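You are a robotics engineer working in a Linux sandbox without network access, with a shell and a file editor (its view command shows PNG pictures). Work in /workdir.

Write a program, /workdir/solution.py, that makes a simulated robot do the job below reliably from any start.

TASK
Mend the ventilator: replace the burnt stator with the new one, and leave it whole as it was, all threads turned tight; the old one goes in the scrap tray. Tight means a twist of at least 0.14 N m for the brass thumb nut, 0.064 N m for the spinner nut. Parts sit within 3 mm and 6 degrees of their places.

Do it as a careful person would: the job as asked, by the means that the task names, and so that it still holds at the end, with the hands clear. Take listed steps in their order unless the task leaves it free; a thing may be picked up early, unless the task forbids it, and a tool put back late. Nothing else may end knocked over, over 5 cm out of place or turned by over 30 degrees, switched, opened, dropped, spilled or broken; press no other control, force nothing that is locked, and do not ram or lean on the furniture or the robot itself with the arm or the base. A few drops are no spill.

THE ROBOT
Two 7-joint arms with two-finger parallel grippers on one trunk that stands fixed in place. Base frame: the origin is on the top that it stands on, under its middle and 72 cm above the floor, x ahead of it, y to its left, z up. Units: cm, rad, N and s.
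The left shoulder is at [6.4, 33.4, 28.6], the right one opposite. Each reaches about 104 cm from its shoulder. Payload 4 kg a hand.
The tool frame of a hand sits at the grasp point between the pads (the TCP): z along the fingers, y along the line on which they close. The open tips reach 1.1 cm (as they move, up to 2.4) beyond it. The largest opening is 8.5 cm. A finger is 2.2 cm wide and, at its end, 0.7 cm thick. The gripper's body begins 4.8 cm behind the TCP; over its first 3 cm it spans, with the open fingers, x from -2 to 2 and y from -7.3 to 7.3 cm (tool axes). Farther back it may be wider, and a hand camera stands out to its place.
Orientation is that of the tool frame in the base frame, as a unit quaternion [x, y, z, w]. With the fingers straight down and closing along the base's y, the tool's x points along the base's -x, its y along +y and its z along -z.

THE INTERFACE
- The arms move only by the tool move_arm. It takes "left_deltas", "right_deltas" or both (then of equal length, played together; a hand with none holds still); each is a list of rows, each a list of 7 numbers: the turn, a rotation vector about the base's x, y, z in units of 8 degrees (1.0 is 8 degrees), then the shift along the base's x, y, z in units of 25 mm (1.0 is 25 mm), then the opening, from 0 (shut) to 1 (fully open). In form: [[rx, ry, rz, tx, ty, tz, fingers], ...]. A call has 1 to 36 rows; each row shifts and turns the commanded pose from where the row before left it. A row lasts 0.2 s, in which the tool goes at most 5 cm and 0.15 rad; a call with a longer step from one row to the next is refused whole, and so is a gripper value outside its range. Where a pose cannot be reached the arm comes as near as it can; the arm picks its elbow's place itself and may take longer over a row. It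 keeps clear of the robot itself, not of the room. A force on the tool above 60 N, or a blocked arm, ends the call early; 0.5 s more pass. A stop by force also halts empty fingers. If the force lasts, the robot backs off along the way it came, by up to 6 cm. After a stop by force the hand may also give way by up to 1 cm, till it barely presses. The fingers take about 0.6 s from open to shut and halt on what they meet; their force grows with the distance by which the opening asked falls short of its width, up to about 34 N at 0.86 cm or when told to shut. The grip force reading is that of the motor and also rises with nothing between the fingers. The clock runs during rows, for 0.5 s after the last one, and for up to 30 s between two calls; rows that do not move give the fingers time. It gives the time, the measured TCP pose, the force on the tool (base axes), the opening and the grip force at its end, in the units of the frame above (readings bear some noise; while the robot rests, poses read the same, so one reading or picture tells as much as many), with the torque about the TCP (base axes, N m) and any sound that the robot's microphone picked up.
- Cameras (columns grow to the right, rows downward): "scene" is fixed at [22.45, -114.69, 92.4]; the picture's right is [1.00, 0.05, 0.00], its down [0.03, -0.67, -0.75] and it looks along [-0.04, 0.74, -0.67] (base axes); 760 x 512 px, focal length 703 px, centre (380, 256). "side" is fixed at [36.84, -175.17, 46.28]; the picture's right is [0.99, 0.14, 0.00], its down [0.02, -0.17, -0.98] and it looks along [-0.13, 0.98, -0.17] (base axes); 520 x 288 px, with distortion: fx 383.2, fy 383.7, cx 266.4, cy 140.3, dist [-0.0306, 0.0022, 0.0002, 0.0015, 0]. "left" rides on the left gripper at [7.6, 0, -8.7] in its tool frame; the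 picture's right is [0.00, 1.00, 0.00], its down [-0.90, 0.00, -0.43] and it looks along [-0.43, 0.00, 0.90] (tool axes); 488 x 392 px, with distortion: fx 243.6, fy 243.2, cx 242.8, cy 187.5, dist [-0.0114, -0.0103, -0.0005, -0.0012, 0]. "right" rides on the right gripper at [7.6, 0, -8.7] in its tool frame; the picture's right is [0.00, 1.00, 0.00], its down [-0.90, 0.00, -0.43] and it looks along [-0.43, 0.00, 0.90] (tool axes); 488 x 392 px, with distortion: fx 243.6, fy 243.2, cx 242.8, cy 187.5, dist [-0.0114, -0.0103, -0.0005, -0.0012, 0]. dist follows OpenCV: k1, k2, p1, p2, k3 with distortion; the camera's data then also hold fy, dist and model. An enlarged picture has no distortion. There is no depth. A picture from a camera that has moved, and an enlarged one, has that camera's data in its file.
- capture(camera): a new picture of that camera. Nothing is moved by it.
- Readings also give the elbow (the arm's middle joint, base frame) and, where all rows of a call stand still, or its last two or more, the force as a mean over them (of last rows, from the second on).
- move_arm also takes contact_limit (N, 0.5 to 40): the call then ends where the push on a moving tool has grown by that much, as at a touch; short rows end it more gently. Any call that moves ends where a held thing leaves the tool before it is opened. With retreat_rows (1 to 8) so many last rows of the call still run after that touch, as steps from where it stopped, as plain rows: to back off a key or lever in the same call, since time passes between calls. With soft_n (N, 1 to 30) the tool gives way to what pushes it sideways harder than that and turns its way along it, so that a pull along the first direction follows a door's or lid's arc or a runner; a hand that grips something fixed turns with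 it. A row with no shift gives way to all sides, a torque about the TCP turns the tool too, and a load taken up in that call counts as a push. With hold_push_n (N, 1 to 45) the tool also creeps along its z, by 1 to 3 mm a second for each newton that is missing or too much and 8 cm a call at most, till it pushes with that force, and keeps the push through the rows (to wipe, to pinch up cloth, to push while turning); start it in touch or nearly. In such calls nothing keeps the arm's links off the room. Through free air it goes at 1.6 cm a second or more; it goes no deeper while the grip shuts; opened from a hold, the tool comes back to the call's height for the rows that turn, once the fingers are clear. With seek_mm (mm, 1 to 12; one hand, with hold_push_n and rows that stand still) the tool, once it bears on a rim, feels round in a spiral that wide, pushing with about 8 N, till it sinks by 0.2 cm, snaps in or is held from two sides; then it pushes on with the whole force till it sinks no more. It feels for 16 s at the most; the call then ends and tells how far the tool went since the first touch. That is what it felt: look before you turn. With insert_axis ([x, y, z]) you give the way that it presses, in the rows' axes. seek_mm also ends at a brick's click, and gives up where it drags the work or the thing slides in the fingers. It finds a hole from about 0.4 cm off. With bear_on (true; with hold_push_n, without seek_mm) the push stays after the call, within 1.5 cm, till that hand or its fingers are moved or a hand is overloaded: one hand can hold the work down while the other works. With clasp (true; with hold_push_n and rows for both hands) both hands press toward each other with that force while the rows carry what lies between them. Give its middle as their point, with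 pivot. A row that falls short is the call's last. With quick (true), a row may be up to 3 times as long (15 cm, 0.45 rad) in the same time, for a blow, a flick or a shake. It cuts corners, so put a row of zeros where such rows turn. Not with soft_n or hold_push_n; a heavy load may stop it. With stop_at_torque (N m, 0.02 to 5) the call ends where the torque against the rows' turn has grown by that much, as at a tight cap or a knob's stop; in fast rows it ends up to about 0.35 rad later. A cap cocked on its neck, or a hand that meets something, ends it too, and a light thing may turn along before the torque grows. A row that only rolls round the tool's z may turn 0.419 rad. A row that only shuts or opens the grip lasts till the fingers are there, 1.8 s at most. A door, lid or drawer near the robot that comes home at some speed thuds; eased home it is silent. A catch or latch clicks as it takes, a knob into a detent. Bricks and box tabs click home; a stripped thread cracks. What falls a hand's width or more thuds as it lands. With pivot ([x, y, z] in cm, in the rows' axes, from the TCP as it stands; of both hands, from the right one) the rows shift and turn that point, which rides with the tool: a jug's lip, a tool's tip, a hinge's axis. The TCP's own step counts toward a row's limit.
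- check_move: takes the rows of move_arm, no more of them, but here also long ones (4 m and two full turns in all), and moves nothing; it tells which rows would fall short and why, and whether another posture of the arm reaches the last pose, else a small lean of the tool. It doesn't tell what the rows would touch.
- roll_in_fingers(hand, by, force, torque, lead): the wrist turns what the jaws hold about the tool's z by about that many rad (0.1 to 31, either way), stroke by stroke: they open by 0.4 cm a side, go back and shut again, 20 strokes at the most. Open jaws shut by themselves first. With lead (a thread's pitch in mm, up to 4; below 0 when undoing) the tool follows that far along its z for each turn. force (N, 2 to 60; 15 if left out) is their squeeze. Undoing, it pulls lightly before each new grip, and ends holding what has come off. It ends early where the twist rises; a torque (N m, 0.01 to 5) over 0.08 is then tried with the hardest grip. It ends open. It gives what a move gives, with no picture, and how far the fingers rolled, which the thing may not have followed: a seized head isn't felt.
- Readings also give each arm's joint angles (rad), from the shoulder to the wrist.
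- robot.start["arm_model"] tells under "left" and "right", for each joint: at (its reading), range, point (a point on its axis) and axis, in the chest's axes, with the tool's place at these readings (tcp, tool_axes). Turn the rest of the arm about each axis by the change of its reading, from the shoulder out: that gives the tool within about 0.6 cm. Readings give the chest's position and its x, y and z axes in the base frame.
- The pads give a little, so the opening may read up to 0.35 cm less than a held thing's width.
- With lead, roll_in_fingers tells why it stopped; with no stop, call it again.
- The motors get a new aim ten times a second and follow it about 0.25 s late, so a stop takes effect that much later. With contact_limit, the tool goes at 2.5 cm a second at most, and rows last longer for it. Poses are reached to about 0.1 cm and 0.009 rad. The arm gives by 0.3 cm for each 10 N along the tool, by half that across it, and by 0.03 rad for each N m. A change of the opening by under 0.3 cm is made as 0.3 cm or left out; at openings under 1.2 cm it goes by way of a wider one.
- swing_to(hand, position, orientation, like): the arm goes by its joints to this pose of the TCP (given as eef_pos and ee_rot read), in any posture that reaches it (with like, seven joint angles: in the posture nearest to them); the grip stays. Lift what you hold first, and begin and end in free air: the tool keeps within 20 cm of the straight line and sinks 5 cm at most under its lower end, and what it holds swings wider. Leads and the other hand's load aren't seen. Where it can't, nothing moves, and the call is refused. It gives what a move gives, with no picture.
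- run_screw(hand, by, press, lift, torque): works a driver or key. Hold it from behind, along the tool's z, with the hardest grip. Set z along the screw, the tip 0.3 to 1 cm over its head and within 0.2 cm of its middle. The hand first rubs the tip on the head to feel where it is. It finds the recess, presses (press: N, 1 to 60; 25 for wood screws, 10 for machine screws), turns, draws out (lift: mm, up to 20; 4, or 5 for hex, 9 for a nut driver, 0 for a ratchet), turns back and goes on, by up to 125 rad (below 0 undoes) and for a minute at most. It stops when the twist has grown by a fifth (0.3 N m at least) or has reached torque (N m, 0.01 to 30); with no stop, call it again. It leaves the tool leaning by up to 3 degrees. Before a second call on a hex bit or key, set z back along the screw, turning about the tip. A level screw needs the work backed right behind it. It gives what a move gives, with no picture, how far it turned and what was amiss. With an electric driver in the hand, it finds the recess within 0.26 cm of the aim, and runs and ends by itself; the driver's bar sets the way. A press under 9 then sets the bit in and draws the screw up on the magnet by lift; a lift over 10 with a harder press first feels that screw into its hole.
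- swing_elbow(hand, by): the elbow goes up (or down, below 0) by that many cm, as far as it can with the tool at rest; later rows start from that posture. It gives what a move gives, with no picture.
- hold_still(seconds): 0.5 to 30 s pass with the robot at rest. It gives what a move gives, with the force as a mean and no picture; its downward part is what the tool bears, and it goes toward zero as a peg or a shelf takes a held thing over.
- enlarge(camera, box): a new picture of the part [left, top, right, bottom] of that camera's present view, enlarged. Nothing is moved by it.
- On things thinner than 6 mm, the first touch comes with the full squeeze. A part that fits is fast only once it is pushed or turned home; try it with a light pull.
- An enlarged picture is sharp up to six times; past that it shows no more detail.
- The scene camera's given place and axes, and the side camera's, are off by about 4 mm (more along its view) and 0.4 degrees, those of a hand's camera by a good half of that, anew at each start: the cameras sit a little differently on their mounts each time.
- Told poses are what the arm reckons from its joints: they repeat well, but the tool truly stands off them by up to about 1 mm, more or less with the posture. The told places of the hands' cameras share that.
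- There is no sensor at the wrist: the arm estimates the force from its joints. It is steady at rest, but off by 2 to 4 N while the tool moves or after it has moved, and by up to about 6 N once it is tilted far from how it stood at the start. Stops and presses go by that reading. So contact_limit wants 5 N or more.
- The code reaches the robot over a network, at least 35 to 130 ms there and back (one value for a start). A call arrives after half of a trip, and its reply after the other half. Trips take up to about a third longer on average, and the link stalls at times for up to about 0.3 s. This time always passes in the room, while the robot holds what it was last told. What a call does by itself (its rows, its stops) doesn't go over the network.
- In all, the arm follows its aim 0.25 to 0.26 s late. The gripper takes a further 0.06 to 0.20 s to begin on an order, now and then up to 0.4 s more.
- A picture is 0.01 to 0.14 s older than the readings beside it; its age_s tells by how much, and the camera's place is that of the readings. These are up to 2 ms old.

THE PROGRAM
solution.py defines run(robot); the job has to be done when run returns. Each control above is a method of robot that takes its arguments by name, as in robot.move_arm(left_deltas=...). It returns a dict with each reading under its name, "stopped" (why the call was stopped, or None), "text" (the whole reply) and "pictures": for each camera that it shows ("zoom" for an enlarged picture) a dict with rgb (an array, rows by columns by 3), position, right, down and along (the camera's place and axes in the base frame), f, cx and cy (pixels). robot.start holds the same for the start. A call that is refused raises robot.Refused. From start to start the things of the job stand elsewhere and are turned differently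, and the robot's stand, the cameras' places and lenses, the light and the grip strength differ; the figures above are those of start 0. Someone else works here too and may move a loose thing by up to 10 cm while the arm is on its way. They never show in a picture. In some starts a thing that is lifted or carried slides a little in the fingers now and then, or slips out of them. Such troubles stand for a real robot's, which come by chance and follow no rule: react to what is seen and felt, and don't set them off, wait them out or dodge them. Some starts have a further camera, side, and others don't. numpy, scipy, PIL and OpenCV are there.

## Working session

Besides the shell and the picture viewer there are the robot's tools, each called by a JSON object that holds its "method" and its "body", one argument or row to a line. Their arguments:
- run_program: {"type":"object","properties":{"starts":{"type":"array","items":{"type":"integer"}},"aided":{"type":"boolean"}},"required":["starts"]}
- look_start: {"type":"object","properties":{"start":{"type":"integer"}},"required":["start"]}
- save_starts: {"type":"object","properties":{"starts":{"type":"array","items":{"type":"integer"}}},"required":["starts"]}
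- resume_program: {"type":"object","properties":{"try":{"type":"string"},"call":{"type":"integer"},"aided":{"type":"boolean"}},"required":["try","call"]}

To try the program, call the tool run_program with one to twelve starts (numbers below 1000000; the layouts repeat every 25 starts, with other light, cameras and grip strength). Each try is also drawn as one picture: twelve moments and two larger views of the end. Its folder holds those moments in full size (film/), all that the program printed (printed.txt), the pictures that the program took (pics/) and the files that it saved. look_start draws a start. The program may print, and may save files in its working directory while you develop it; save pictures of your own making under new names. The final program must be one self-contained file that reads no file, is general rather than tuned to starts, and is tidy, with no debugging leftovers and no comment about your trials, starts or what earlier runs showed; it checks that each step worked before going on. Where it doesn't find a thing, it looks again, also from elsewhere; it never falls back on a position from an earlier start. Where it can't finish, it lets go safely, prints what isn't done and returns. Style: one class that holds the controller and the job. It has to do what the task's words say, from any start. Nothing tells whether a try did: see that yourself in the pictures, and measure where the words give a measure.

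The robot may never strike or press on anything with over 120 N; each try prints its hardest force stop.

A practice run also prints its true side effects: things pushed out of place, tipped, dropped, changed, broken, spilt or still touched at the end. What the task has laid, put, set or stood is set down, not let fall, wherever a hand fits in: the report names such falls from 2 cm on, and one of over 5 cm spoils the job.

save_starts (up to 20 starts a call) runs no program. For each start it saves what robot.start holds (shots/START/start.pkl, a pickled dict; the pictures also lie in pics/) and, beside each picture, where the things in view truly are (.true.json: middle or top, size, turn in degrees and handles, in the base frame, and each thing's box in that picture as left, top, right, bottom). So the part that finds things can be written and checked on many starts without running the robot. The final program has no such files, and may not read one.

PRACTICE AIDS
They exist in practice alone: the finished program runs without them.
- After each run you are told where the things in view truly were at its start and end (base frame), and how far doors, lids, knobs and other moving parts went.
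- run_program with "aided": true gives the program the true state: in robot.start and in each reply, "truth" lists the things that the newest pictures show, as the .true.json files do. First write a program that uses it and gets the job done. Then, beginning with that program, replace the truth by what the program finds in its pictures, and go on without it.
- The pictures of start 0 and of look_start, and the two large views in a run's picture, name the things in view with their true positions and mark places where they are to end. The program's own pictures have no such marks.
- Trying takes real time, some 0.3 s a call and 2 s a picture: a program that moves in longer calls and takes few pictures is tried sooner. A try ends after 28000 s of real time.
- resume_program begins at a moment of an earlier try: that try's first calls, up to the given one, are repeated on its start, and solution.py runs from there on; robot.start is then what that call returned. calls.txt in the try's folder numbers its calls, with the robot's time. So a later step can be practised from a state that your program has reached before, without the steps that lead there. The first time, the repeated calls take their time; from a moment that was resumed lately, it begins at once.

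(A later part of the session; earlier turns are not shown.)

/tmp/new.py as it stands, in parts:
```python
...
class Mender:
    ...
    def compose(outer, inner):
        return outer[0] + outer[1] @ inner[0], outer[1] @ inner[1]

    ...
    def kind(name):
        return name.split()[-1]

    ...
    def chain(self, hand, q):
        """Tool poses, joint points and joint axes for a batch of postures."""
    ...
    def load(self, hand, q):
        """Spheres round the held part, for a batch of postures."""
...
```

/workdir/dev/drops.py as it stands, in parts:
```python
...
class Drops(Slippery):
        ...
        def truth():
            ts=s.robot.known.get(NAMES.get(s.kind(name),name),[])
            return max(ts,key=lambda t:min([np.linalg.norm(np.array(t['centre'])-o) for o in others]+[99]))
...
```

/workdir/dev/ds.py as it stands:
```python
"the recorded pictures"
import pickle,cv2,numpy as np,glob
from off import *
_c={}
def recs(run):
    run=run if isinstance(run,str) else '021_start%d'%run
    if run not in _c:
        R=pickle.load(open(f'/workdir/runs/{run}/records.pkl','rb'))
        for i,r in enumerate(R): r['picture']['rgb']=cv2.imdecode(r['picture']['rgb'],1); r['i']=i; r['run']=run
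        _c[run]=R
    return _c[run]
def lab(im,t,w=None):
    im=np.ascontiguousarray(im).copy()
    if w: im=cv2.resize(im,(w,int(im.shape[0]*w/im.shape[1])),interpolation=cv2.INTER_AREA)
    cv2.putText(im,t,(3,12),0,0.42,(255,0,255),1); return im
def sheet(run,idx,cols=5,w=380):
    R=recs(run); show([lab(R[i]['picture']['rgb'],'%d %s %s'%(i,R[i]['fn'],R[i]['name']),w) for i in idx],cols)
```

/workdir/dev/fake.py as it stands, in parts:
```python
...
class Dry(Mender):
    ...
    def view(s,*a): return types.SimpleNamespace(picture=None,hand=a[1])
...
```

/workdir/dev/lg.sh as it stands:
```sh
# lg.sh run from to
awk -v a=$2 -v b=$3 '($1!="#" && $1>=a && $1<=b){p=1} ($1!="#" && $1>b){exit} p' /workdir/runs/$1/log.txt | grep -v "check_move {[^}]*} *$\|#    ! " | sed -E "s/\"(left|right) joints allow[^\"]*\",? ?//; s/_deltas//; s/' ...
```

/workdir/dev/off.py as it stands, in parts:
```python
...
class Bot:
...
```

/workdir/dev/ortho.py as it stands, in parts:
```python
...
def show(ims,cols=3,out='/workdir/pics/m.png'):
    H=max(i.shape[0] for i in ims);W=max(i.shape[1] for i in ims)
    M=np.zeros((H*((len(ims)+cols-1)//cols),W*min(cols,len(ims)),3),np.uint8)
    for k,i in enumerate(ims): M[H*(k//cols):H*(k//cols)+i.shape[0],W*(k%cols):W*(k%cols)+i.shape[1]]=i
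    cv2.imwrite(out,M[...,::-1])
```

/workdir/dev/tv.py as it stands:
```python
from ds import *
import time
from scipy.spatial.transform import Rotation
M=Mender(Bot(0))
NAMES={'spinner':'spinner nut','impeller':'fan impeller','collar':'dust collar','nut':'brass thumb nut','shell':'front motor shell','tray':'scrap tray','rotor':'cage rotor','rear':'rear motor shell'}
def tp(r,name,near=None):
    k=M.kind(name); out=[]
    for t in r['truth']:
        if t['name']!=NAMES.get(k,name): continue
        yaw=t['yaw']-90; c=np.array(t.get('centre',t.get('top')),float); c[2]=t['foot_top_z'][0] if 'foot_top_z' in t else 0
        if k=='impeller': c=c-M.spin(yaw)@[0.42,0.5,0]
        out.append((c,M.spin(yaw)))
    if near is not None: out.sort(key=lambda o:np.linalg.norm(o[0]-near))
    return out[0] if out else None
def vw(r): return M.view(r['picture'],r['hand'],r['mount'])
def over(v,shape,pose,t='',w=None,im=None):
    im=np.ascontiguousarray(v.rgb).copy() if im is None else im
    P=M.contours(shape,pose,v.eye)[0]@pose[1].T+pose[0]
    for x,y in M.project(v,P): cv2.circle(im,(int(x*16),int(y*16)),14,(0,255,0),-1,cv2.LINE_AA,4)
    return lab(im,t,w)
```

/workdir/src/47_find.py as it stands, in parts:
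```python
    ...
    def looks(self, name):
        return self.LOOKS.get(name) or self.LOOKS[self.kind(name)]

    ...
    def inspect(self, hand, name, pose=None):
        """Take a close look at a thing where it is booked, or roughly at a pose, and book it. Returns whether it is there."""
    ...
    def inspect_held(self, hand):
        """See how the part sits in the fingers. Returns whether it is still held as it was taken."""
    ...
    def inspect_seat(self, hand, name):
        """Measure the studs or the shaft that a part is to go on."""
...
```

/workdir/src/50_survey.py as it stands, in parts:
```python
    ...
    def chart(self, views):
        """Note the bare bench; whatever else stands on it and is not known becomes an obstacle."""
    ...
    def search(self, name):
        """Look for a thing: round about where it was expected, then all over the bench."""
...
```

```bash
cd /workdir/dev; cat off.py; cat > reg.py <<'EOF'
"regression of the upright fits on the recorded close looks"
from tv import *
from types import SimpleNamespace
from collections import defaultdict
class R_(Mender):
    def zoom(s,h,m,r): return s.v
    def snap(s,h): return s.v
    def pose(s,h): return s.tl if hasattr(s,'tl') else super().pose(h)
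    def fit(s,*a):
        r=super().fit(*a); s.last=r[1]; return r
m=R_(Bot(0)); S=defaultdict(list)
for run in sys.argv[1:]:
    for r in recs(run):
        if r['fn'] not in('inspect','held','seat'): continue
        h=r['hand']; name=r['name']; k=m.kind(name); m.v=vw(r); m.tl=r['tool']; m.arm[h].tint=r['tint']; m.arm[h].aim=r['tool']
        m.things=dict(r['things']); m.seats=dict(r['seats']); m.built=set(r['built']); g=r['guess']
        t=tp(r,name,g[0]); tt=[x for x in r['truth'] if x['name']==NAMES.get(k,name)]
        t0=time.time()
        if r['fn']=='inspect':
            booked=name in m.things and np.allclose(m.things[name][0],g[0])
            ok=m.inspect(h,name,None if booked else g); there=t is not None and np.linalg.norm(t[0]-g[0])<min(0.4*m.looks(name).field+.2,3.0)
            e=(m.things[name][0]-t[0]) if ok and t else None
            bad= ok!=there or (ok and np.linalg.norm(e[:2])>(0.5 if k=='tray' else 0.22))
        elif r['fn']=='held':
            m.arm[h].held=SimpleNamespace(**r['held']); ok=m.inspect_held(h); p=m.compose(m.tl,m.arm[h].held.pose); e=p[0]-t[0] if t else None; m.arm[h].held=None
            there=True; bad=not ok or e is None or np.linalg.norm(e[:2])>0.22
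        else:
            m.inspect_seat(h,name); t=tp(r,'rear'); ok=m.last>0.3; there=True
            e=None if t is None else (m.seats[name][0]-t[0]-t[1]@m.STUDS.get(name,np.zeros(3)))*[1,1,0]; bad=not ok or (e is not None and np.linalg.norm(e)>0.22)
        if ok and e is not None: S[r['fn'],k].append((np.linalg.norm(e[:2]),m.last,time.time()-t0))
        if bad: print(run,r['i'],r['fn'],name,'ok',ok,'there',there,'a %.2f'%m.last,None if e is None else e.round(2),[x.get('tilt') for x in tt],flush=True)
    _c=__import__('ds')._c; _c.clear()
for k in sorted(S):
    a=np.array(S[k]); print(k,len(a),'err med %.3f max %.2f'%(np.median(a[:,0]),a[:,0].max()),'agree min %.2f p10 %.2f med %.2f'%(a[:,1].min(),np.percentile(a[:,1],10),np.median(a[:,1])),'t %.1f'%a[:,2].mean())
EOF
(OMP_NUM_THREADS=1 python3 reg.py 022_start26 022_start28 022_start34 022_start42 023_start25 023_start27 > /tmp/a.txt 2>&1 & OMP_NUM_THREADS=1 python3 reg.py 023_start28 023_start29 023_start31 023_start32 023_start33 023_start44 > /tmp/b.txt 2>&1; wait); cat /tmp/a.txt /tmp/b.txt
```

```text
"offline access to the program's class"
import glob,json,pickle,types,numpy as np,cv2,sys,os
from PIL import Image
src=''.join(open(f).read() for f in sorted(glob.glob('/workdir/src/*.py')))
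mod=types.ModuleType('sol'); exec(compile(src,'sol','exec'),mod.__dict__); Mender=mod.Mender
class Bot:
    class Refused(Exception): pass
    def __init__(s,k): s.start=pickle.load(open('/workdir/shots/%d/start.pkl'%k,'rb'))
def load(f):
    p=json.load(open(f[:-4]+'.json')); p={k:(np.array(v) if isinstance(v,list) else v) for k,v in p.items()}; p['rgb']=np.array(Image.open(f).convert('RGB')); return p
def truth(k):
    out={}
    for f in glob.glob('/workdir/shots/%d/pics/*.true.json'%k):
        for t in json.load(open(f))['things']: out[t['name']]=t
    return out
def show(ims,cols=3,out='/workdir/pics/m.png'):
    ims=[np.repeat(i[...,None],3,2) if i.ndim==2 else i for i in ims]
    H=max(i.shape[0] for i in ims);W=max(i.shape[1] for i in ims)
    M=np.zeros((H*((len(ims)+cols-1)//cols),W*min(cols,len(ims)),3),np.uint8)
    for k,i in enumerate(ims): M[H*(k//cols):H*(k//cols)+i.shape[0],W*(k%cols):W*(k%cols)+i.shape[1]]=i
    cv2.imwrite(out,M[...,::-1])
022_start26 1 inspect tray ok True there False a 0.33 [-0.25  0.85  0.  ] [None]
022_start26 5 inspect new stator ok True there True a 0.49 [0.23 0.21 0.  ] [0]
022_start26 46 inspect tray ok False there True a 0.21 None [None, 0]
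022_start26 47 held burnt stator ok True there True a 0.59 [-0.24 -0.03  0.07] [0]
022_start26 48 inspect burnt stator ok True there True a 0.68 [-0.26  0.08 -0.  ] [0]
022_start28 3 inspect new stator ok False there True a 0.33 None [0]
022_start28 5 inspect new stator ok True there True a 0.58 [0.51 0.17 0.  ] [0]
022_start34 2 inspect tray ok True there True a 0.38 [-0.13  0.6   0.  ] [None]
022_start42 8 inspect new stator ok True there True a 0.63 [-0.27 -0.23  0.  ] [0]
022_start42 48 inspect tray ok False there True a 0.21 None [None, 0]
023_start25 3 inspect tray ok True there True a 0.42 [0.44 0.74 0.  ] [None]
023_start25 7 inspect new stator ok True there True a 0.46 [0.43 0.21 0.  ] [0]
023_start25 48 inspect tray ok False there True a 0.23 None [None, 0]
023_start25 53 held new stator ok True there True a 0.53 [ 0.24 -0.02 -0.  ] [0]
023_start27 2 inspect tray ok True there False a 0.31 [-0.31  1.11  0.  ] [None]
023_start27 8 inspect new stator ok True there True a 0.70 [-0.13  0.37  0.  ] [0]
023_start27 52 inspect tray ok False there True a 0.22 None [None, 0]
('held', 'collar') 11 err med 0.069 max 0.16 agree min 0.36 p10 0.37 med 0.44 t 0.1
('held', 'impeller') 11 err med 0.073 max 0.16 agree min 0.47 p10 0.47 med 0.50 t 0.1
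('held', 'nut') 23 err med 0.060 max 0.15 agree min 0.45 p10 0.48 med 0.52 t 0.1
('held', 'shell') 11 err med 0.073 max 0.14 agree min 0.47 p10 0.50 med 0.51 t 0.5
('held', 'spinner') 15 err med 0.114 max 0.15 agree min 0.35 p10 0.37 med 0.40 t 0.1
('held', 'stator') 10 err med 0.114 max 0.24 agree min 0.48 p10 0.49 med 0.53 t 0.2
('inspect', 'collar') 22 err med 0.081 max 0.13 agree min 0.60 p10 0.62 med 0.68 t 0.1
('inspect', 'impeller') 22 err med 0.080 max 0.16 agree min 0.57 p10 0.64 med 0.66 t 0.1
('inspect', 'nut') 74 err med 0.066 max 0.16 agree min 0.42 p10 0.48 med 0.57 t 0.1
('inspect', 'shell') 22 err med 0.067 max 0.12 agree min 0.58 p10 0.61 med 0.68 t 0.4
('inspect', 'spinner') 39 err med 0.086 max 0.19 agree min 0.38 p10 0.40 med 0.43 t 0.1
('inspect', 'stator') 28 err med 0.136 max 0.54 agree min 0.46 p10 0.53 med 0.60 t 0.3
('inspect', 'tray') 7 err med 0.618 max 1.15 agree min 0.27 p10 0.29 med 0.38 t 0.3
('seat', 'collar') 5 err med 0.076 max 0.15 agree min 0.42 p10 0.42 med 0.45 t 0.0
('seat', 'impeller') 5 err med 0.101 max 0.15 agree min 0.42 p10 0.42 med 0.44 t 0.0
('seat', 'nut') 16 err med 0.099 max 0.18 agree min 0.45 p10 0.50 med 0.54 t 0.0
('seat', 'shell') 5 err med 0.087 max 0.13 agree min 0.45 p10 0.46 med 0.49 t 0.0
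('seat', 'spinner') 7 err med 0.094 max 0.14 agree min 0.58 p10 0.58 med 0.63 t 0.0
('seat', 'stator') 5 err med 0.097 max 0.18 agree min 0.49 p10 0.50 med 0.52 t 0.0
023_start28 3 inspect new stator ok False there True a 0.33 None [0]
023_start28 5 inspect new stator ok True there True a 0.58 [0.53 0.15 0.  ] [0]
023_start29 1 inspect tray ok True there True a 0.27 [0.07 1.42 0.  ] [None]
023_start29 4 inspect new stator ok True there True a 0.44 [ 0.58 -0.03 -0.  ] [0]
023_start29 46 inspect tray ok False there True a 0.23 None [None, 0]
023_start32 1 inspect tray ok True there False a 0.32 [0.35 0.84 0.  ] [None]
023_start32 5 inspect new stator ok True there True a 0.42 [ 0.05 -0.34  0.  ] [0]
023_start32 52 inspect tray ok False there True a 0.21 None [None, 0]
023_start33 1 inspect tray ok False there True a 0.24 None [None]
023_start33 3 inspect tray ok True there True a 0.40 [0.4  0.62 0.  ] [None]
023_start33 6 inspect new stator ok True there True a 0.66 [0.05 0.22 0.  ] [0]
023_start44 3 inspect new stator ok True there True a 0.36 [-0.42 -0.15  0.  ] [0]
('held', 'collar') 11 err med 0.048 max 0.10 agree min 0.40 p10 0.42 med 0.47 t 0.1
('held', 'impeller') 11 err med 0.068 max 0.17 agree min 0.46 p10 0.48 med 0.50 t 0.1
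('held', 'nut') 21 err med 0.069 max 0.17 agree min 0.49 p10 0.54 med 0.56 t 0.1
('held', 'shell') 10 err med 0.062 max 0.16 agree min 0.45 p10 0.47 med 0.50 t 0.5
('held', 'spinner') 11 err med 0.067 max 0.19 agree min 0.27 p10 0.35 med 0.38 t 0.1
('held', 'stator') 11 err med 0.093 max 0.14 agree min 0.37 p10 0.43 med 0.47 t 0.2
('inspect', 'collar') 22 err med 0.077 max 0.15 agree min 0.58 p10 0.60 med 0.67 t 0.1
('inspect', 'impeller') 22 err med 0.099 max 0.17 agree min 0.60 p10 0.62 med 0.67 t 0.1
('inspect', 'nut') 76 err med 0.064 max 0.18 agree min 0.42 p10 0.46 med 0.57 t 0.1
('inspect', 'shell') 20 err med 0.084 max 0.18 agree min 0.57 p10 0.58 med 0.65 t 0.4
('inspect', 'spinner') 38 err med 0.078 max 0.19 agree min 0.36 p10 0.37 med 0.40 t 0.1
('inspect', 'stator') 28 err med 0.131 max 0.58 agree min 0.36 p10 0.48 med 0.60 t 0.3
('inspect', 'tray') 9 err med 0.391 max 1.42 agree min 0.26 p10 0.27 med 0.32 t 0.3
('seat', 'collar') 5 err med 0.069 max 0.11 agree min 0.35 p10 0.35 med 0.42 t 0.0
('seat', 'impeller') 5 err med 0.058 max 0.16 agree min 0.37 p10 0.38 med 0.45 t 0.0
('seat', 'nut') 17 err med 0.088 max 0.16 agree min 0.39 p10 0.41 med 0.54 t 0.0
('seat', 'shell') 5 err med 0.084 max 0.14 agree min 0.46 p10 0.46 med 0.47 t 0.0
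('seat', 'spinner') 5 err med 0.090 max 0.15 agree min 0.64 p10 0.64 med 0.66 t 0.0
('seat', 'stator') 5 err med 0.092 max 0.15 agree min 0.42 p10 0.43 med 0.44 t 0.0
```

```bash
cd /workdir/dev; cat > t19.py <<'EOF'
from tv import *
import re
for d in sorted(glob.glob('/workdir/runs/02[1-4]_*')):
    if not os.path.exists(d+'/chart.pkl'): continue
    C=pickle.load(open(d+'/chart.pkl','rb')); out=[]
    for l in open(d+'/log.txt'):
        m=re.search(r' q(\[.*?\])',l)
        if not m or l[0]=='#': continue
        h='left' if 'left' in l.split(' p[')[0] else 'right'
        e=M.chain(h,np.array([eval(m[1])]))[2][0,3]; out.append((e[0],e[1],e[2],int(l.split()[0])))
    out.sort(); a=np.array(out)
    print(d[-11:],'fan',C['things']['base'][0][:2].round(0),'front',C['front'],[tuple(np.round(o).astype(int).tolist()) for o in out[:3]],'n<0',(a[:,0]<0).sum(),len(a))
EOF
python3 t19.py; cat > t20.py <<'EOF'
from tv import *
ims=[]
for k in range(27):
    f=glob.glob('/workdir/shots/%d/pics/*side.png'%k)
    if not f: continue
    T=truth(k); v=M.view(load(f[0])); fan=np.array(T['burnt stator']['centre']); print(k,fan[:2],v.eye.round(0))
    if len(ims)<6 and tuple(fan[:2].round()) not in [i[0] for i in ims]:
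        im=cv2.resize(v.rgb,None,fx=1.5,fy=1.5)
        ims.append((tuple(fan[:2].round()),lab(im,'%d %s'%(k,fan[:2]))))
show([i[1] for i in ims],2)
EOF
python3 t20.py
```

```text
0 [ 19.2 -25. ] [  37. -175.   46.]
1 [ 14.2 -10. ] [ 84. -68.  42.]
2 [ 19.2 -15. ] [ 101. -145.   74.]
3 [19.2 25. ] [ 103. -154.   64.]
4 [ 14.2 -10. ] [108.  75.  52.]
5 [ 19.2 -25. ] [ 35.   3. 102.]
6 [19.2 25. ] [24. 98. 81.]
7 [ 14.2 -10. ] [56. 64. 54.]
8 [ 14.2 -10. ] [ 27. -95.  56.]
9 [  9.2 -15. ] [  39. -100.   37.]
10 [ 19.2 -15. ] [81. 43. 46.]
11 [ 19.2 -15. ] [45. 70. 41.]
12 [ 19.2 -25. ] [69. 44. 44.]
13 [ 19.2 -15. ] [ 15. -99.  39.]
14 [ 19.2 -25. ] [121. -79.  50.]
15 [ 19.2 -15. ] [  24. -108.   47.]
16 [ 14.2 -10. ] [  20. -101.   38.]
17 [ 19.2 -25. ] [47. 54. 45.]
18 [ 19.2 -25. ] [  69. -129.   54.]
19 [19.2 25. ] [-12. -48.  47.]
20 [ 19.2 -25. ] [64. 46. 38.]
21 [ 19.2 -15. ] [  48. -126.   47.]
22 [ 19.2 -25. ] [ 70. -96. 101.]
23 [ 14.2 -10. ] [125. -81.  49.]
24 [19.2 25. ] [ 29. -90.  49.]
25 [ 19.2 -25. ] [84. 30. 35.]
26 [ 14.2 -10. ] [ 35. -11. 103.]Traceback (most recent call last):
  File "/workdir/dev/t19.py", line 12, in <module>
    print(d[-11:],'fan',C['things']['base'][0][:2].round(0),'front',C['front'],[tuple(np.round(o).astype(int).tolist()) for o in out[:3]],'n<0',(a[:,0]<0).sum(),len(a))
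                                                                    ~^^^^^^^^^
KeyError: 'front'
```

View /workdir/pics/m.png

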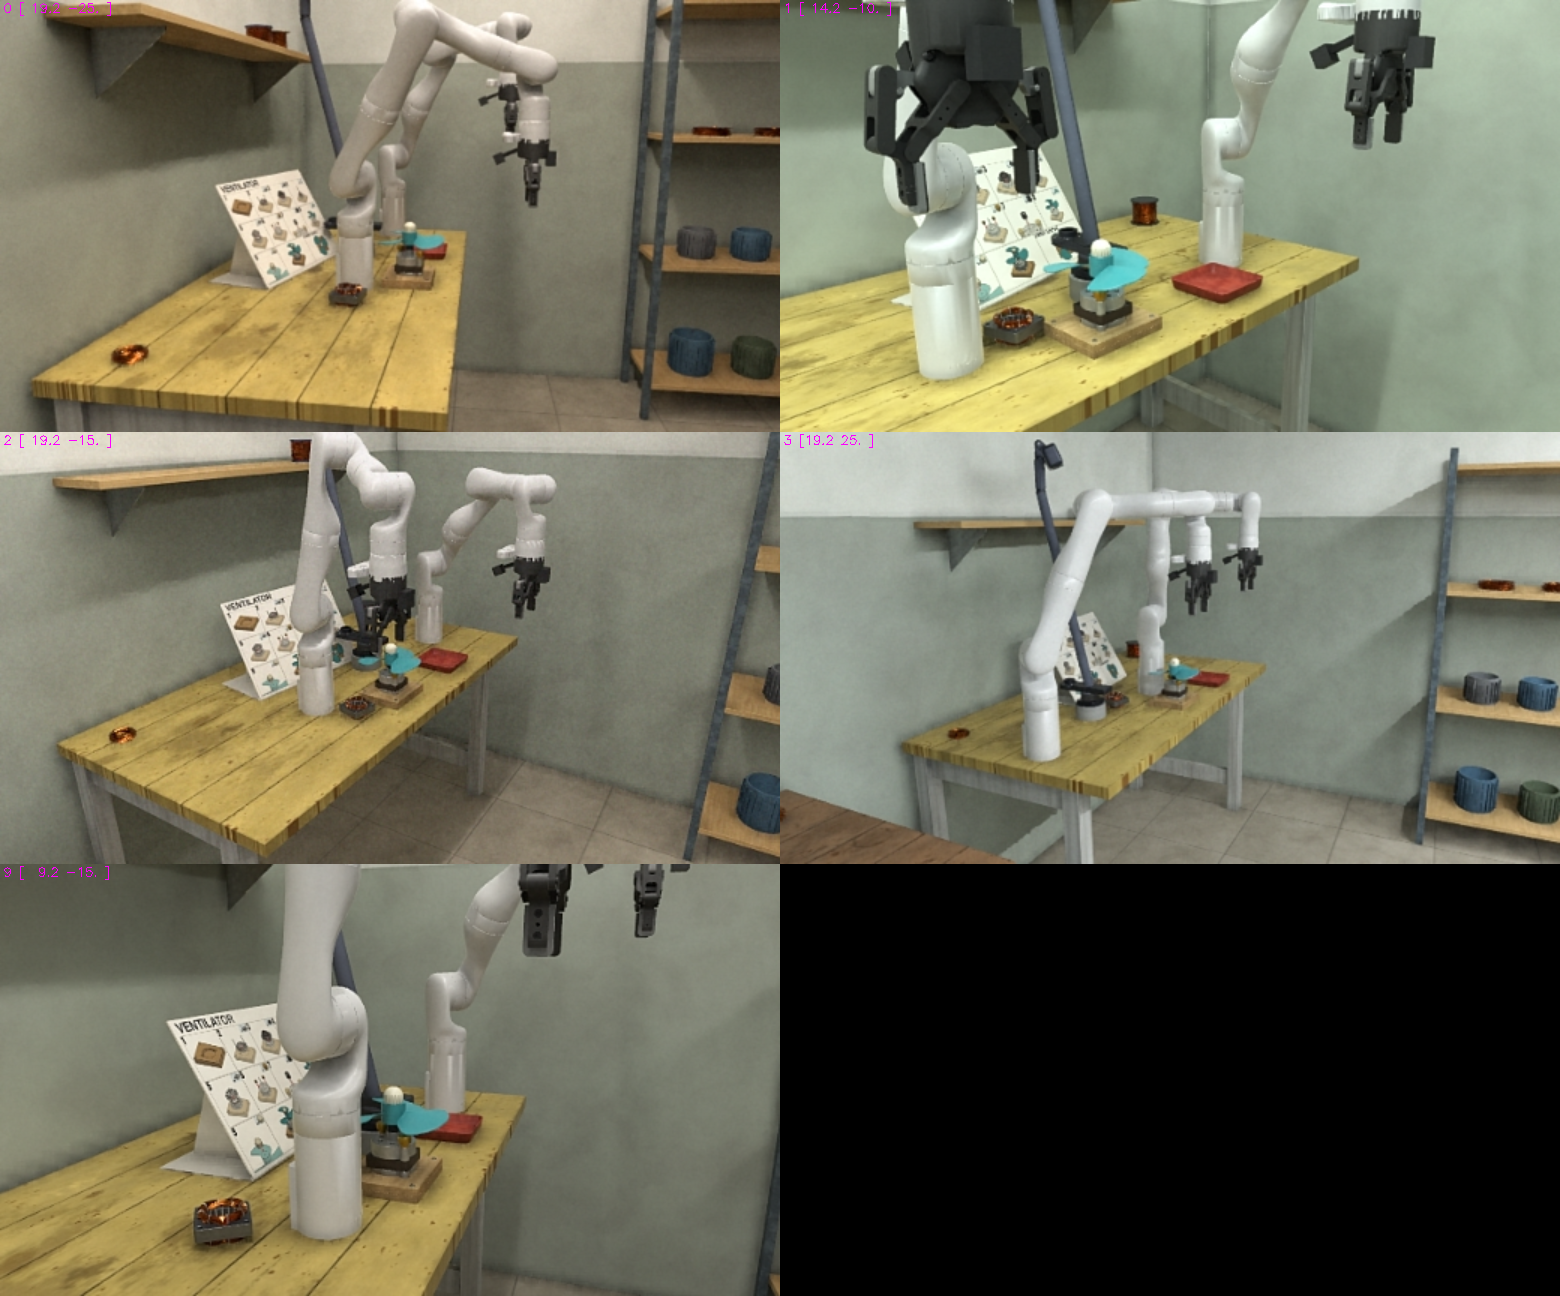

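```bash
cd /workdir/dev; sed -i "s/C\['front'\]/C.get('front')/" t19.py; python3 t19.py; grep -n "FELL\|SLIP" ../runs/024_start*/printed.txt | cut -c1-210 | head -90; sed -n 165,175p ../src/20_arm.py
```

```text
/021_start0 fan [ 19. -25.] front None [(-8, -68, 48, 390), (-8, -68, 48, 391), (-8, -68, 48, 389)] n<0 17 378
/021_start1 fan [ 14. -10.] front None [(-9, 35, 68, 14), (-9, -31, 68, 34), (-6, 10, 62, 292)] n<0 14 419
/021_start3 fan [19. 25.] front None [(-9, -34, 68, 33), (-7, 29, 68, 10), (-3, -38, 69, 415)] n<0 3 404
/021_start9 fan [  9. -15.] front None [(-9, 33, 68, 8), (-8, -45, 67, 382), (-7, -28, 68, 28)] n<0 22 472
022_start26 fan [ 14. -10.] front 28.5 [(-6, 10, 62, 326), (-6, 11, 62, 331), (-6, -25, 68, 47)] n<0 20 478
022_start28 fan [19. 25.] front 33.5 [(-6, -26, 68, 44), (-6, 26, 68, 12), (-5, -7, 60, 305)] n<0 4 218
022_start34 fan [  9. -15.] front 24.5 [(-7, -29, 68, 42), (-6, 26, 68, 11), (-6, 9, 61, 334)] n<0 20 511
022_start42 fan [ 19. -25.] front 33.0 [(-5, 26, 68, 13), (-5, -25, 68, 46), (-2, 7, 60, 680)] n<0 12 460
023_start25 fan [ 19. -25.] front 33.5 [(-10, -68, 47, 432), (-10, -68, 47, 433), (-10, -67, 47, 434)] n<0 23 485
023_start27 fan [ 19. -15.] front 33.0 [(-9, 31, 68, 11), (-7, -29, 68, 41), (-4, 5, 59, 326)] n<0 17 538
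023_start28 fan [19. 25.] front 33.0 [(-12, 52, 62, 635), (-8, -42, 67, 616), (-8, -47, 66, 617)] n<0 36 345
023_start29 fan [ 14. -10.] front 28.5 [(-7, -28, 68, 45), (-6, 25, 68, 13), (-4, 11, 63, 329)] n<0 22 477
023_start31 fan [19. 25.] front 33.0 [(-8, 31, 68, 12), (-6, -25, 68, 36), (-1, 3, 50, 543)] n<0 4 509
023_start32 fan [ 14. -10.] front 28.5 [(-7, -28, 68, 40), (-6, 26, 68, 10), (-6, 11, 62, 326)] n<0 37 569
023_start33 fan [ 14. -10.] front 28.5 [(-8, -30, 68, 43), (-5, 26, 68, 11), (-4, 11, 63, 325)] n<0 9 500
023_start44 fan [19. 25.] front 33.0 [(-8, 29, 68, 10), (-6, -26, 68, 36), (-3, -38, 69, 447)] n<0 12 501
024_start35 fan [ 19. -15.] front 33.0 [(-6, -27, 68, 47), (-6, 25, 68, 11), (-5, 5, 58, 493)] n<0 10 251
024_start36 fan [ 19. -15.] front 33.0 [(-7, -29, 68, 49), (-7, 9, 61, 1219), (-6, 9, 61, 1218)] n<0 18 635
024_start37 fan [ 19. -25.] front 33.0 [(-14, -33, 65, 1597), (-14, -35, 65, 1593), (-13, -35, 66, 1595)] n<0 63 823
024_start49 fan [19. 25.] front 33.0 [(-5, -25, 68, 40), (-5, 24, 68, 11), (-1, -12, 64, 235)] n<0 6 218
../runs/024_start35/printed.txt:23:[229 371s] FELL spinner from [20.0, -21.1, 15.3] {'centre': [15.5, -25.9, 1.2], 'yaw': -90.0, 'tilt': 0, 'foot_top_z': [0.0, 2.3]} rec 32
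../runs/024_start35/printed.txt:27:[271 433s] FELL impeller from [19.1, -15.0, 14.1] {'centre': [19.3, -14.3, 12.1], 'yaw': 115.0, 'tilt': 0, 'foot_top_z': [10.4, 13.8]} rec 40
../runs/024_start35/printed.txt:33:[315 499s] FELL impeller from [27.5, -1.9, 21.8] {'centre': [28.6, -4.1, 2.7], 'yaw': 109.0, 'tilt': 24, 'foot_top_z': [-2.5, 8.0]} rec 48
../runs/024_start35/printed.txt:37:[354 557s] FELL collar from [19.1, -15.1, 11.7] {'centre': [19.2, -15.0, 9.5], 'yaw': 100.0, 'tilt': 0, 'foot_top_z': [8.8, 10.2]} rec 55
../runs/024_start35/printed.txt:41:[395 620s] FELL collar from [19.0, -15.0, 13.7] {'centre': [19.2, -15.0, 9.5], 'yaw': 117.0, 'tilt': 0, 'foot_top_z': [8.8, 10.2]} rec 62
../runs/024_start35/printed.txt:54:[482 824s] FELL first nut from [21.8, -18.3, 15.2] {'centre': [14.6, -121.8, -70.9], 'yaw': -98.0, 'tilt': 90, 'foot_top_z': [-72.4, -69.4]} rec 73
../runs/024_start36/printed.txt:23:[226 343s] FELL spinner from [24.0, 0.4, 14.6] {'centre': [24.0, -5.3, 1.2], 'yaw': -37.0, 'tilt': 180, 'foot_top_z': [0.0, 2.3]} rec 33
../runs/024_start36/printed.txt:27:[270 402s] FELL impeller from [19.1, -14.9, 15.2] {'centre': [19.2, -14.3, 12.1], 'yaw': 119.0, 'tilt': 0, 'foot_top_z': [10.4, 13.8]} rec 41
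../runs/024_start36/printed.txt:32:[314 462s] FELL impeller from [22.9, -10.2, 17.8] {'centre': [23.5, -4.1, 4.1], 'yaw': 97.0, 'tilt': 26, 'foot_top_z': [-2.9, 11.2]} rec 49
../runs/024_start36/printed.txt:36:[353 517s] FELL collar from [19.2, -14.9, 11.4] {'centre': [19.1, -15.0, 9.5], 'yaw': 93.0, 'tilt': 0, 'foot_top_z': [8.8, 10.2]} rec 56
../runs/024_start36/printed.txt:41:[399 577s] FELL collar from [14.0, -16.2, 14.7] {'centre': [-2.2, -21.1, 1.1], 'yaw': 12.0, 'tilt': 90, 'foot_top_z': [-0.4, 2.5]} rec 63
../runs/024_start36/printed.txt:50:[464 745s] FELL first nut from [8.0, -11.0, 6.0] {'centre': [9.0, -13.2, 0.9], 'yaw': 154.0, 'tilt': 0, 'foot_top_z': [0.0, 1.8]} rec 71
../runs/024_start36/printed.txt:57:[524 907s] FELL second nut from [16.2, -11.9, 15.3] {'centre': [16.2, -12.0, 8.7], 'yaw': -5.0, 'tilt': 0, 'foot_top_z': [7.8, 9.6]} rec 79
../runs/024_start36/printed.txt:66:[588 998s] FELL shell from [19.2, -14.9, 14.1] {'centre': [19.1, -15.0, 7.0], 'yaw': 90.0, 'tilt': 0, 'foot_top_z': [5.2, 8.8]} rec 89
../runs/024_start36/printed.txt:70:[626 1055s] FELL shell from [19.0, -14.9, 14.0] {'centre': [19.1, -15.0, 7.0], 'yaw': 90.0, 'tilt': 0, 'foot_top_z': [5.2, 8.8]} rec 96
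../runs/024_start36/printed.txt:82:[715 1183s] FELL burnt stator from [19.1, -15.0, 7.8] {'centre': [19.2, -14.9, 4.3], 'yaw': 90.0, 'tilt': 0, 'foot_top_z': [2.2, 6.5]} rec 108
../runs/024_start36/printed.txt:90:[780 1286s] FELL burnt stator from [19.3, -15.0, 4.9] {'centre': [19.2, -14.9, 4.3], 'yaw': 90.0, 'tilt': 0, 'foot_top_z': [2.2, 6.5]} rec 117
../runs/024_start36/printed.txt:103:[875 1418s] FELL new stator from [20.0, -32.2, 4.8] {'centre': [19.1, -34.1, 2.2], 'yaw': -87.0, 'tilt': 0, 'foot_top_z': [0.0, 4.3]} rec 131
../runs/024_start36/printed.txt:114:[954 1541s] FELL new stator from [19.9, -32.1, 9.8] {'centre': [19.1, -34.1, 2.2], 'yaw': -87.0, 'tilt': 0, 'foot_top_z': [0.0, 4.3]} rec 141
../runs/024_start36/printed.txt:133:[1078 1718s] FELL shell from [5.0, -15.3, 8.2] {'centre': [19.1, -15.0, 7.0], 'yaw': 90.0, 'tilt': 0, 'foot_top_z': [5.2, 8.8]} rec 157
../runs/024_start36/printed.txt:139:[1126 1778s] FELL second nut from [14.0, -11.6, 12.3] {'centre': [16.2, -12.0, 8.7], 'yaw': -5.0, 'tilt': 0, 'foot_top_z': [7.8, 9.6]} rec 165
../runs/024_start36/printed.txt:146:[1183 1848s] FELL first nut from [22.1, -17.9, 15.3] {'centre': [9.0, -13.2, 0.9], 'yaw': 154.0, 'tilt': 0, 'foot_top_z': [0.0, 1.8]} rec 174
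../runs/024_start36/printed.txt:157:[1239 1914s] FELL first nut from [11.8, -15.2, 10.8] {'centre': [9.0, -13.2, 0.9], 'yaw': 154.0, 'tilt': 0, 'foot_top_z': [0.0, 1.8]} rec 186
../runs/024_start37/printed.txt:21:[224 354s] FELL spinner from [22.7, -8.8, 9.5] {'centre': [26.7, -13.9, 1.6], 'yaw': 31.0, 'tilt': 90, 'foot_top_z': [-0.6, 3.8]} rec 31
../runs/024_start37/printed.txt:26:[270 416s] FELL impeller from [17.3, -20.5, 18.0] {'centre': [22.7, -15.7, 4.7], 'yaw': 86.0, 'tilt': 35, 'foot_top_z': [-3.8, 13.1]} rec 39
../runs/024_start37/printed.txt:30:[318 482s] FELL collar from [19.3, -25.0, 14.1] {'centre': [19.1, -25.0, 9.5], 'yaw': 95.0, 'tilt': 0, 'foot_top_z': [8.8, 10.2]} rec 46
../runs/024_start37/printed.txt:34:[374 554s] FELL collar from [19.2, -25.0, 15.2] {'centre': [19.2, -24.9, 9.5], 'yaw': 96.0, 'tilt': 0, 'foot_top_z': [8.8, 10.2]} rec 53
../runs/024_start37/printed.txt:47:[479 774s] FELL first nut from [13.7, -19.0, 18.8] {'centre': [-4.8, -4.9, 1.0], 'yaw': -19.0, 'tilt': 54, 'foot_top_z': [-0.7, 2.7]} rec 64
../runs/024_start37/printed.txt:56:[555 951s] FELL second nut from [12.7, -20.8, 14.2] {'centre': [21.1, -49.0, 1.1], 'yaw': 73.0, 'tilt': 90, 'foot_top_z': [-0.5, 2.6]} rec 72
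../runs/024_start37/printed.txt:60:[601 1018s] FELL shell from [19.4, -24.9, 15.2] {'centre': [19.3, -25.0, 7.0], 'yaw': 90.0, 'tilt': 0, 'foot_top_z': [5.2, 8.8]} rec 79
../runs/024_start37/printed.txt:64:[648 1081s] FELL shell from [19.4, -25.1, 8.2] {'centre': [19.3, -25.0, 7.0], 'yaw': 90.0, 'tilt': 0, 'foot_top_z': [5.2, 8.8]} rec 86
../runs/024_start37/printed.txt:103:[870 1443s] FELL burnt stator from [19.2, -25.0, 9.2] {'centre': [19.2, -25.0, 4.3], 'yaw': 90.0, 'tilt': 0, 'foot_top_z': [2.2, 6.5]} rec 113
../runs/024_start37/printed.txt:110:[938 1549s] FELL burnt stator from [19.1, -25.3, 12.9] {'centre': [19.2, -24.9, 4.3], 'yaw': 90.0, 'tilt': 0, 'foot_top_z': [2.2, 6.5]} rec 122
../runs/024_start37/printed.txt:116:[1000 1648s] FELL burnt stator from [19.1, -24.9, 9.1] {'centre': [19.3, -25.0, 4.3], 'yaw': 90.0, 'tilt': 0, 'foot_top_z': [2.2, 6.5]} rec 131
../runs/024_start37/printed.txt:132:[1109 1794s] FELL new stator from [26.7, -36.0, 11.7] {'centre': [144.0, 33.3, -66.9], 'yaw': -52.0, 'tilt': 117, 'foot_top_z': [-72.0, -61.9]} rec 145
../runs/024_start37/printed.txt:136:[1154 1855s] FELL shell from [-2.7, -20.4, 9.0] {'centre': [-2.7, -20.4, 1.8], 'yaw': 90.0, 'tilt': 0, 'foot_top_z': [0.0, 3.6]} rec 152
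../runs/024_start37/printed.txt:144:[1199 1918s] FELL shell from [17.5, -14.9, 24.2] {'centre': [-2.7, -20.4, 1.8], 'yaw': 90.0, 'tilt': 0, 'foot_top_z': [0.0, 3.6]} rec 160
../runs/024_start37/printed.txt:149:[1248 1984s] FELL collar from [19.3, -23.6, 16.5] {'centre': [7.6, -19.0, 0.7], 'yaw': 155.0, 'tilt': 0, 'foot_top_z': [0.0, 1.4]} rec 167
../runs/024_start49/printed.txt:18:[214 323s] FELL spinner from [16.6, 23.7, 15.1] {'centre': [19.2, 24.9, 15.2], 'yaw': -55.0, 'tilt': 0, 'foot_top_z': [14.1, 16.4]} rec 29
../runs/024_start49/printed.txt:24:[263 381s] FELL spinner from [4.4, 14.6, 14.9] {'centre': [8.3, 21.6, 1.4], 'yaw': 56.0, 'tilt': 132, 'foot_top_z': [-0.9, 3.6]} rec 37
../runs/024_start49/printed.txt:28:[311 441s] FELL impeller from [19.2, 25.0, 14.1] {'centre': [19.2, 25.6, 12.1], 'yaw': 125.0, 'tilt': 0, 'foot_top_z': [10.3, 13.9]} rec 45
../runs/024_start49/printed.txt:33:[362 503s] FELL impeller from [22.0, 19.8, 15.4] {'centre': [20.1, 22.6, 11.3], 'yaw': 142.0, 'tilt': 67, 'foot_top_z': [0.7, 21.9]} rec 53
../runs/024_start49/printed.txt:47:[436 583s] FELL collar from [19.8, 18.5, 14.8] {'centre': [19.8, 22.6, 8.1], 'yaw': 64.0, 'tilt': 0, 'foot_top_z': [7.4, 8.8]} rec 63
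        out = np.linalg.norm(centres[:, :, None, :2] - columns[:, :2], axis=3) - columns[:, 2]
        over = centres[:, :, None, 2] - columns[:, 3]
        distance = np.hypot(np.maximum(out, 0), np.maximum(over, 0)) + np.minimum(np.maximum(out, over), 0)
        return (distance - radii[:, None]).min((1, 2))

    def outline(self, name):
        """A known thing as upright columns: x, y, radius, top."""
        kind, (place, turn) = self.kind(name), self.things[name]
        if kind == "base":
            shape = [(x, y, 2.2, self.BASE_TOP) for x in (-4.6, -1.5, 1.5, 4.6) for y in (-5.6, -2.8, 0, 2.8, 5.6)]
        elif kind == "rotor":
```

```bash
cd /workdir/runs; grep -n "held thing left" 02[1-4]_*/log.txt | grep -v "#" | cut -c1-260 | head -40; grep -n "FORCED" 024_start35/log.txt | head
```

```text
021_start3/log.txt:769:447 846.1 move_arm {'left_deltas': 8} p[10.17, 16.45, 13.45] yaw155 F[-1.1, 1.1, 1.0] T[-0.16, -0.36, -0.25] gap6.24 q[0.54, 0.62, -0.35, 2.15, -0.17, 1.14, 2.81] ["left joints allow a turn about the tool's z of: [2.269, -6.283]", 'stopp
023_start27/log.txt:470:415 744.5 move_arm {'right_deltas': 20} p[20.98, -15.07, 7.66] yaw181 F[2.6, -1.3, 1.4] T[0.16, -0.41, -0.45] gap6.24 q[0.19, 1.01, -0.33, 1.81, -0.16, 1.32, 2.76] ['stopped in row 8 (right hand): the held thing left the tool; the comma
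023_start28/log.txt:327:293 524.1 move_arm {'right_deltas': 5} p[22.18, 21.97, 18.37] yaw135 F[1.2, 0.1, -2.3] T[0.03, 0.31, -0.1] gap1.05 q[1.22, 0.73, -0.12, 1.2, 0.08, 1.22, 1.02] ['stopped in row 5 (right hand): the held thing left the tool; the commanded 
023_start28/log.txt:332:295 524.9 move_arm {'right_deltas': 4} p[22.14, 21.98, 19.37] yaw135 F[0.0, 1.4, 0.1] T[-0.12, 0.05, 0.0] gap1.05 q[1.22, 0.72, -0.12, 1.18, 0.08, 1.25, 1.02] ['stopped in row 1 (right hand): the held thing left the tool; the commanded 
024_start35/log.txt:555:499 924.7 move_arm {'left_deltas': 34} p[16.34, -12.59, 12.16] yaw-61 F[1.7, 0.1, 2.6] T[-0.02, 0.4, -0.01] gap1.45 q[1.48, 0.58, 0.19, 1.72, -0.13, 0.85, -0.16] ['stopped in row 7 (left hand): the held thing left the tool; the commande
024_start36/log.txt:553:498 873.6 move_arm {'left_deltas': 5} p[16.22, -11.97, 18.81] yaw-46 F[1.9, -0.8, -0.9] T[0.14, 0.36, 0.0] gap0.96 q[1.36, 0.47, 0.02, 1.64, -0.0, 1.03, -0.55] ['stopped in row 5 (left hand): the held thing left the tool; the commanded 
024_start36/log.txt:1237:1100 1745.0 move_arm {'left_deltas': 7} p[14.11, -11.66, 15.36] yaw-43 F[1.3, 1.3, -1.5] T[-0.23, 0.28, 0.01] gap0.93 q[1.47, 0.5, 0.12, 1.72, -0.09, 0.92, -0.56] ['stopped in row 6 (left hand): the held thing left the tool; the comman
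024_start37/log.txt:1080:966 1598.2 move_arm {'right_deltas': 20} p[20.89, -24.95, 12.11] yaw179 F[-1.2, 0.6, -0.1] T[0.19, 0.19, -0.03] gap6.24 q[-0.12, 0.9, -0.45, 1.93, 0.02, 1.39, 2.75] ['stopped in row 20 (right hand): the held thing left the tool; the co
221:# FORCED spinner at [19.6, -17.0, 15.1] speed 10
268:# FORCED impeller at [19.2, -14.8, 13.9] speed 0
320:# FORCED impeller at [26.0, -5.1, 20.0] speed 10
362:# FORCED collar at [19.2, -14.8, 10.7] speed 2
404:# FORCED collar at [19.2, -14.7, 12.6] speed 2
505:# FORCED first nut at [21.9, -17.9, 12.1] speed 6
```

```bash
cd /workdir/dev; sh lg.sh 024_start35 484 503 420; sh lg.sh 023_start28 288 297 420; sh lg.sh 023_start27 413 419 420
```

```text
485 831.5 move_arm {left: 28} p[16.24,-12.52,22.22] yaw-45 F[-0.5,-0.5,0.8] T[0.2,-0.22,-0.02] gap3.65 q[1.68,0.47,0.5,1.58,-0.24,1.15,-0.34] 
486 833.0 swing_elbow {hand: left,by: 25.0} p[16.23,-12.52,22.17] yaw-45 F[-0.4,-1.4,1.0] T[0.13,-0.02,-0.15] gap3.65 q[1.48,0.44,0.19,1.57,-0.09,1.13,-0.48] [left hand out of reach,approached as far as the arm can: row 1]
487 834.2 hold_still {seconds: 0.5} 
488 834.2 enlarge {camera: left,box: [197,131,278,197]} [5.92 times; it has an f,cx and cy of its own]
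#    inspect second nut True 0.48 [16.23,-12.15,7.4] err [0.03,-0.05,0.0]  tilt 0 built rec 74
490 835.7 move_arm {left: 2} p[16.15,-12.57,17.7] yaw-45 F[1.0,0.3,3.2] T[-0.02,0.16,0.09] gap3.65 q[1.47,0.5,0.18,1.65,-0.1,1.0,-0.47] 
491 839.2 move_arm {left: 14,contact_limit: 9} p[16.09,-12.56,11.13] yaw-45 F[0.2,-0.1,5.4] T[0.05,-0.09,-0.08] gap3.65 q[1.45,0.59,0.15,1.73,-0.12,0.82,-0.46] 
# wind (second nut,-45,0,96) 6.3 0.6
492 841.1 move_arm {left: 6} p[16.14,-12.56,11.17] yaw267 F[-0.4,-0.1,2.1] T[0.05,-0.05,0.04] gap2.93 q[1.29,0.6,-0.09,1.73,0.07,0.82,0.22] 
493 854.6 move_arm {left: 36} p[16.1,-12.53,11.34] yaw3 F[0.3,-1.1,3.6] T[0.51,-0.01,-0.12] gap2.93 q[1.96,0.77,1.0,1.75,-0.74,1.04,-0.74] 
494 868.3 move_arm {left: 36} p[16.39,-12.52,11.45] yaw-69 F[4.8,-0.8,2.6] T[0.14,0.16,0.21] gap2.15 q[1.41,0.59,0.1,1.72,-0.07,0.83,-0.07] 
495 881.3 move_arm {left: 36} p[16.19,-12.53,11.56] yaw-45 F[0.0,1.2,3.0] T[-0.12,-0.1,0.12] gap2.87 q[1.62,0.6,0.4,1.74,-0.3,0.86,-0.29] 
496 894.6 move_arm {left: 36} p[16.5,-12.32,11.71] yaw-21 F[7.3,4.0,5.6] T[0.08,0.23,-0.12] gap2.20 q[1.8,0.66,0.71,1.74,-0.51,0.93,-0.52] 
497 907.5 move_arm {left: 36} p[16.14,-12.56,11.72] yaw267 F[0.3,-0.7,2.9] T[0.03,0.08,-0.03] gap2.87 q[1.2,0.6,-0.22,1.71,0.16,0.85,0.14] 
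498 921.3 move_arm {left: 36} p[16.09,-12.49,11.83] yaw3 F[0.4,2.2,0.8] T[-0.06,0.26,0.19] gap2.87 q[1.96,0.76,1.0,1.74,-0.73,1.05,-0.75] 
499 924.7 move_arm {left: 34} p[16.34,-12.59,12.16] yaw-61 F[1.7,0.1,2.6] T[-0.02,0.4,-0.01] gap1.45 q[1.48,0.58,0.19,1.72,-0.13,0.85,-0.16] [stopped in row 7 (left hand): the held thing left the tool; the commanded pose is now the measured one]
# FAILED RuntimeError(the hand was stopped while turning the second nut)
288 517.8 move_arm {right: 14,contact_limit: 9} p[22.19,22.05,11.18] yaw135 F[2.3,-0.6,-1.5] T[0.19,0.25,-0.07] gap3.65 q[1.23,0.8,-0.1,1.29,0.08,1.05,1.01] 
289 518.6 move_arm {right: 1} p[22.13,21.94,11.22] yaw135 F[2.0,-0.5,-0.4] T[0.19,0.23,-0.06] gap3.65 q[1.23,0.8,-0.1,1.3,0.08,1.04,1.01] 
290 519.4 move_arm {right: 1} p[22.19,21.95,11.08] yaw135 F[2.2,-0.6,-0.5] T[0.14,0.23,-0.02] gap3.65 q[1.23,0.8,-0.1,1.3,0.08,1.04,1.01] 
291 520.6 move_arm {right: 1} p[22.21,21.97,11.09] yaw135 F[2.5,-0.2,-0.7] T[0.09,0.29,-0.04] gap2.12 q[1.23,0.8,-0.1,1.3,0.08,1.04,1.01] 
292 522.0 move_arm {right: 4} p[22.17,21.97,12.23] yaw135 F[0.2,0.6,-2.0] T[-0.2,-0.09,-0.16] gap2.12 q[1.23,0.79,-0.1,1.28,0.08,1.07,1.01] 
293 524.1 move_arm {right: 5} p[22.18,21.97,18.37] yaw135 F[1.2,0.1,-2.3] T[0.03,0.31,-0.1] gap1.05 q[1.22,0.73,-0.12,1.2,0.08,1.22,1.02] [stopped in row 5 (right hand): the held thing left the tool; the commanded pose is now the measured one]
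294 524.1 capture {camera: scene} [taken]
# SLIP first nut [rear moto [19.2,24.9,5.0] y90 t0,new stato [1.8,12.5,2.2] y166 t0,cage roto [19.2,24.9,7.6] y131 t0,front mot [19.2,24.9,7.0] y90 t0,fan impel [27.1,4.1,1.7] y115 t0,dust coll [18.1,14.0,0.7] y89 t0,brass thu [22.2,22.0,8.9] y-82 t0,brass thu [16.3,27.9,8.3] y90 t0,spinner n [13.4,9.6,1.2] y31 t0,burnt sta [19.2,24.9,4.3] y90 t0,scrap tra [20.7,54.0,0.4] y-90 tNone,scrap tra [20.7,54.0,1.3] y90 t0,l
# recover first nut
295 524.9 move_arm {right: 4} p[22.14,21.98,19.37] yaw135 F[0.0,1.4,0.1] T[-0.12,0.05,0.0] gap1.05 q[1.22,0.72,-0.12,1.18,0.08,1.25,1.02] [stopped in row 1 (right hand): the held thing left the tool; the commanded pose is now the measured one]
# search first nut
297 527.2 move_arm {right: 8} p[46.97,-1.49,24.6] yaw79 F[0.7,-0.2,-0.4] T[-0.09,0.19,-0.13] gap1.05 q[0.74,0.54,0.14,1.33,-0.07,1.28,0.77] 
413 740.2 move_arm {right: 1} p[20.98,-14.96,5.15] yaw181 F[2.7,-0.6,1.4] T[0.29,-0.35,-0.34] gap8.48 q[0.2,1.06,-0.31,1.79,-0.16,1.28,2.78] 
414 742.1 move_arm {right: 1} p[20.97,-14.98,5.24] yaw181 F[2.0,-1.3,0.5] T[0.25,-0.21,-0.27] gap7.40 q[0.2,1.06,-0.31,1.79,-0.16,1.29,2.78] 
415 744.5 move_arm {right: 20} p[20.98,-15.07,7.66] yaw181 F[2.6,-1.3,1.4] T[0.16,-0.41,-0.45] gap6.24 q[0.19,1.01,-0.33,1.81,-0.16,1.32,2.76] [stopped in row 8 (right hand): the held thing left the tool; the commanded pose is now the measured one]
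416 744.5 capture {camera: scene} [taken]
# SLIP burnt stator [rear moto [19.2,-15.0,5.0] y91 t0,new stato [17.6,-30.2,2.2] y-14 t0,cage roto [19.2,-15.0,7.6] y130 t0,front mot [0.0,-16.2,1.8] y90 t0,fan impel [27.1,52.0,1.7] y112 t0,dust coll [16.6,-2.7,0.7] y89 t0,brass thu [9.1,-19.2,0.9] y-70 t0,brass thu [7.6,-10.2,0.9] y-123 t0,spinner n [24.1,0.5,1.2] y55 t0,burnt sta [19.1,-15.0,4.3] y91 t0,scrap tra [20.7,14.0,0.4] y-90 tNone,scrap tra [20.7,14.0,1.
# recover burnt stator
417 745.9 move_arm {right: 4} p[20.94,-15.1,12.67] yaw181 F[2.0,-0.2,0.0] T[0.19,-0.22,-0.28] gap6.20 q[0.17,0.9,-0.37,1.82,-0.18,1.41,2.73] 
# search burnt stator
418 747.0 swing_elbow {hand: right,by: 25.0} p[20.94,-15.1,12.62] yaw181 F[1.1,1.2,0.6] T[0.11,-0.5,-0.14] gap6.20 q[0.25,0.88,-0.24,1.82,-0.24,1.43,2.82] [right hand out of reach,approached as far as the arm can: row 1]
```

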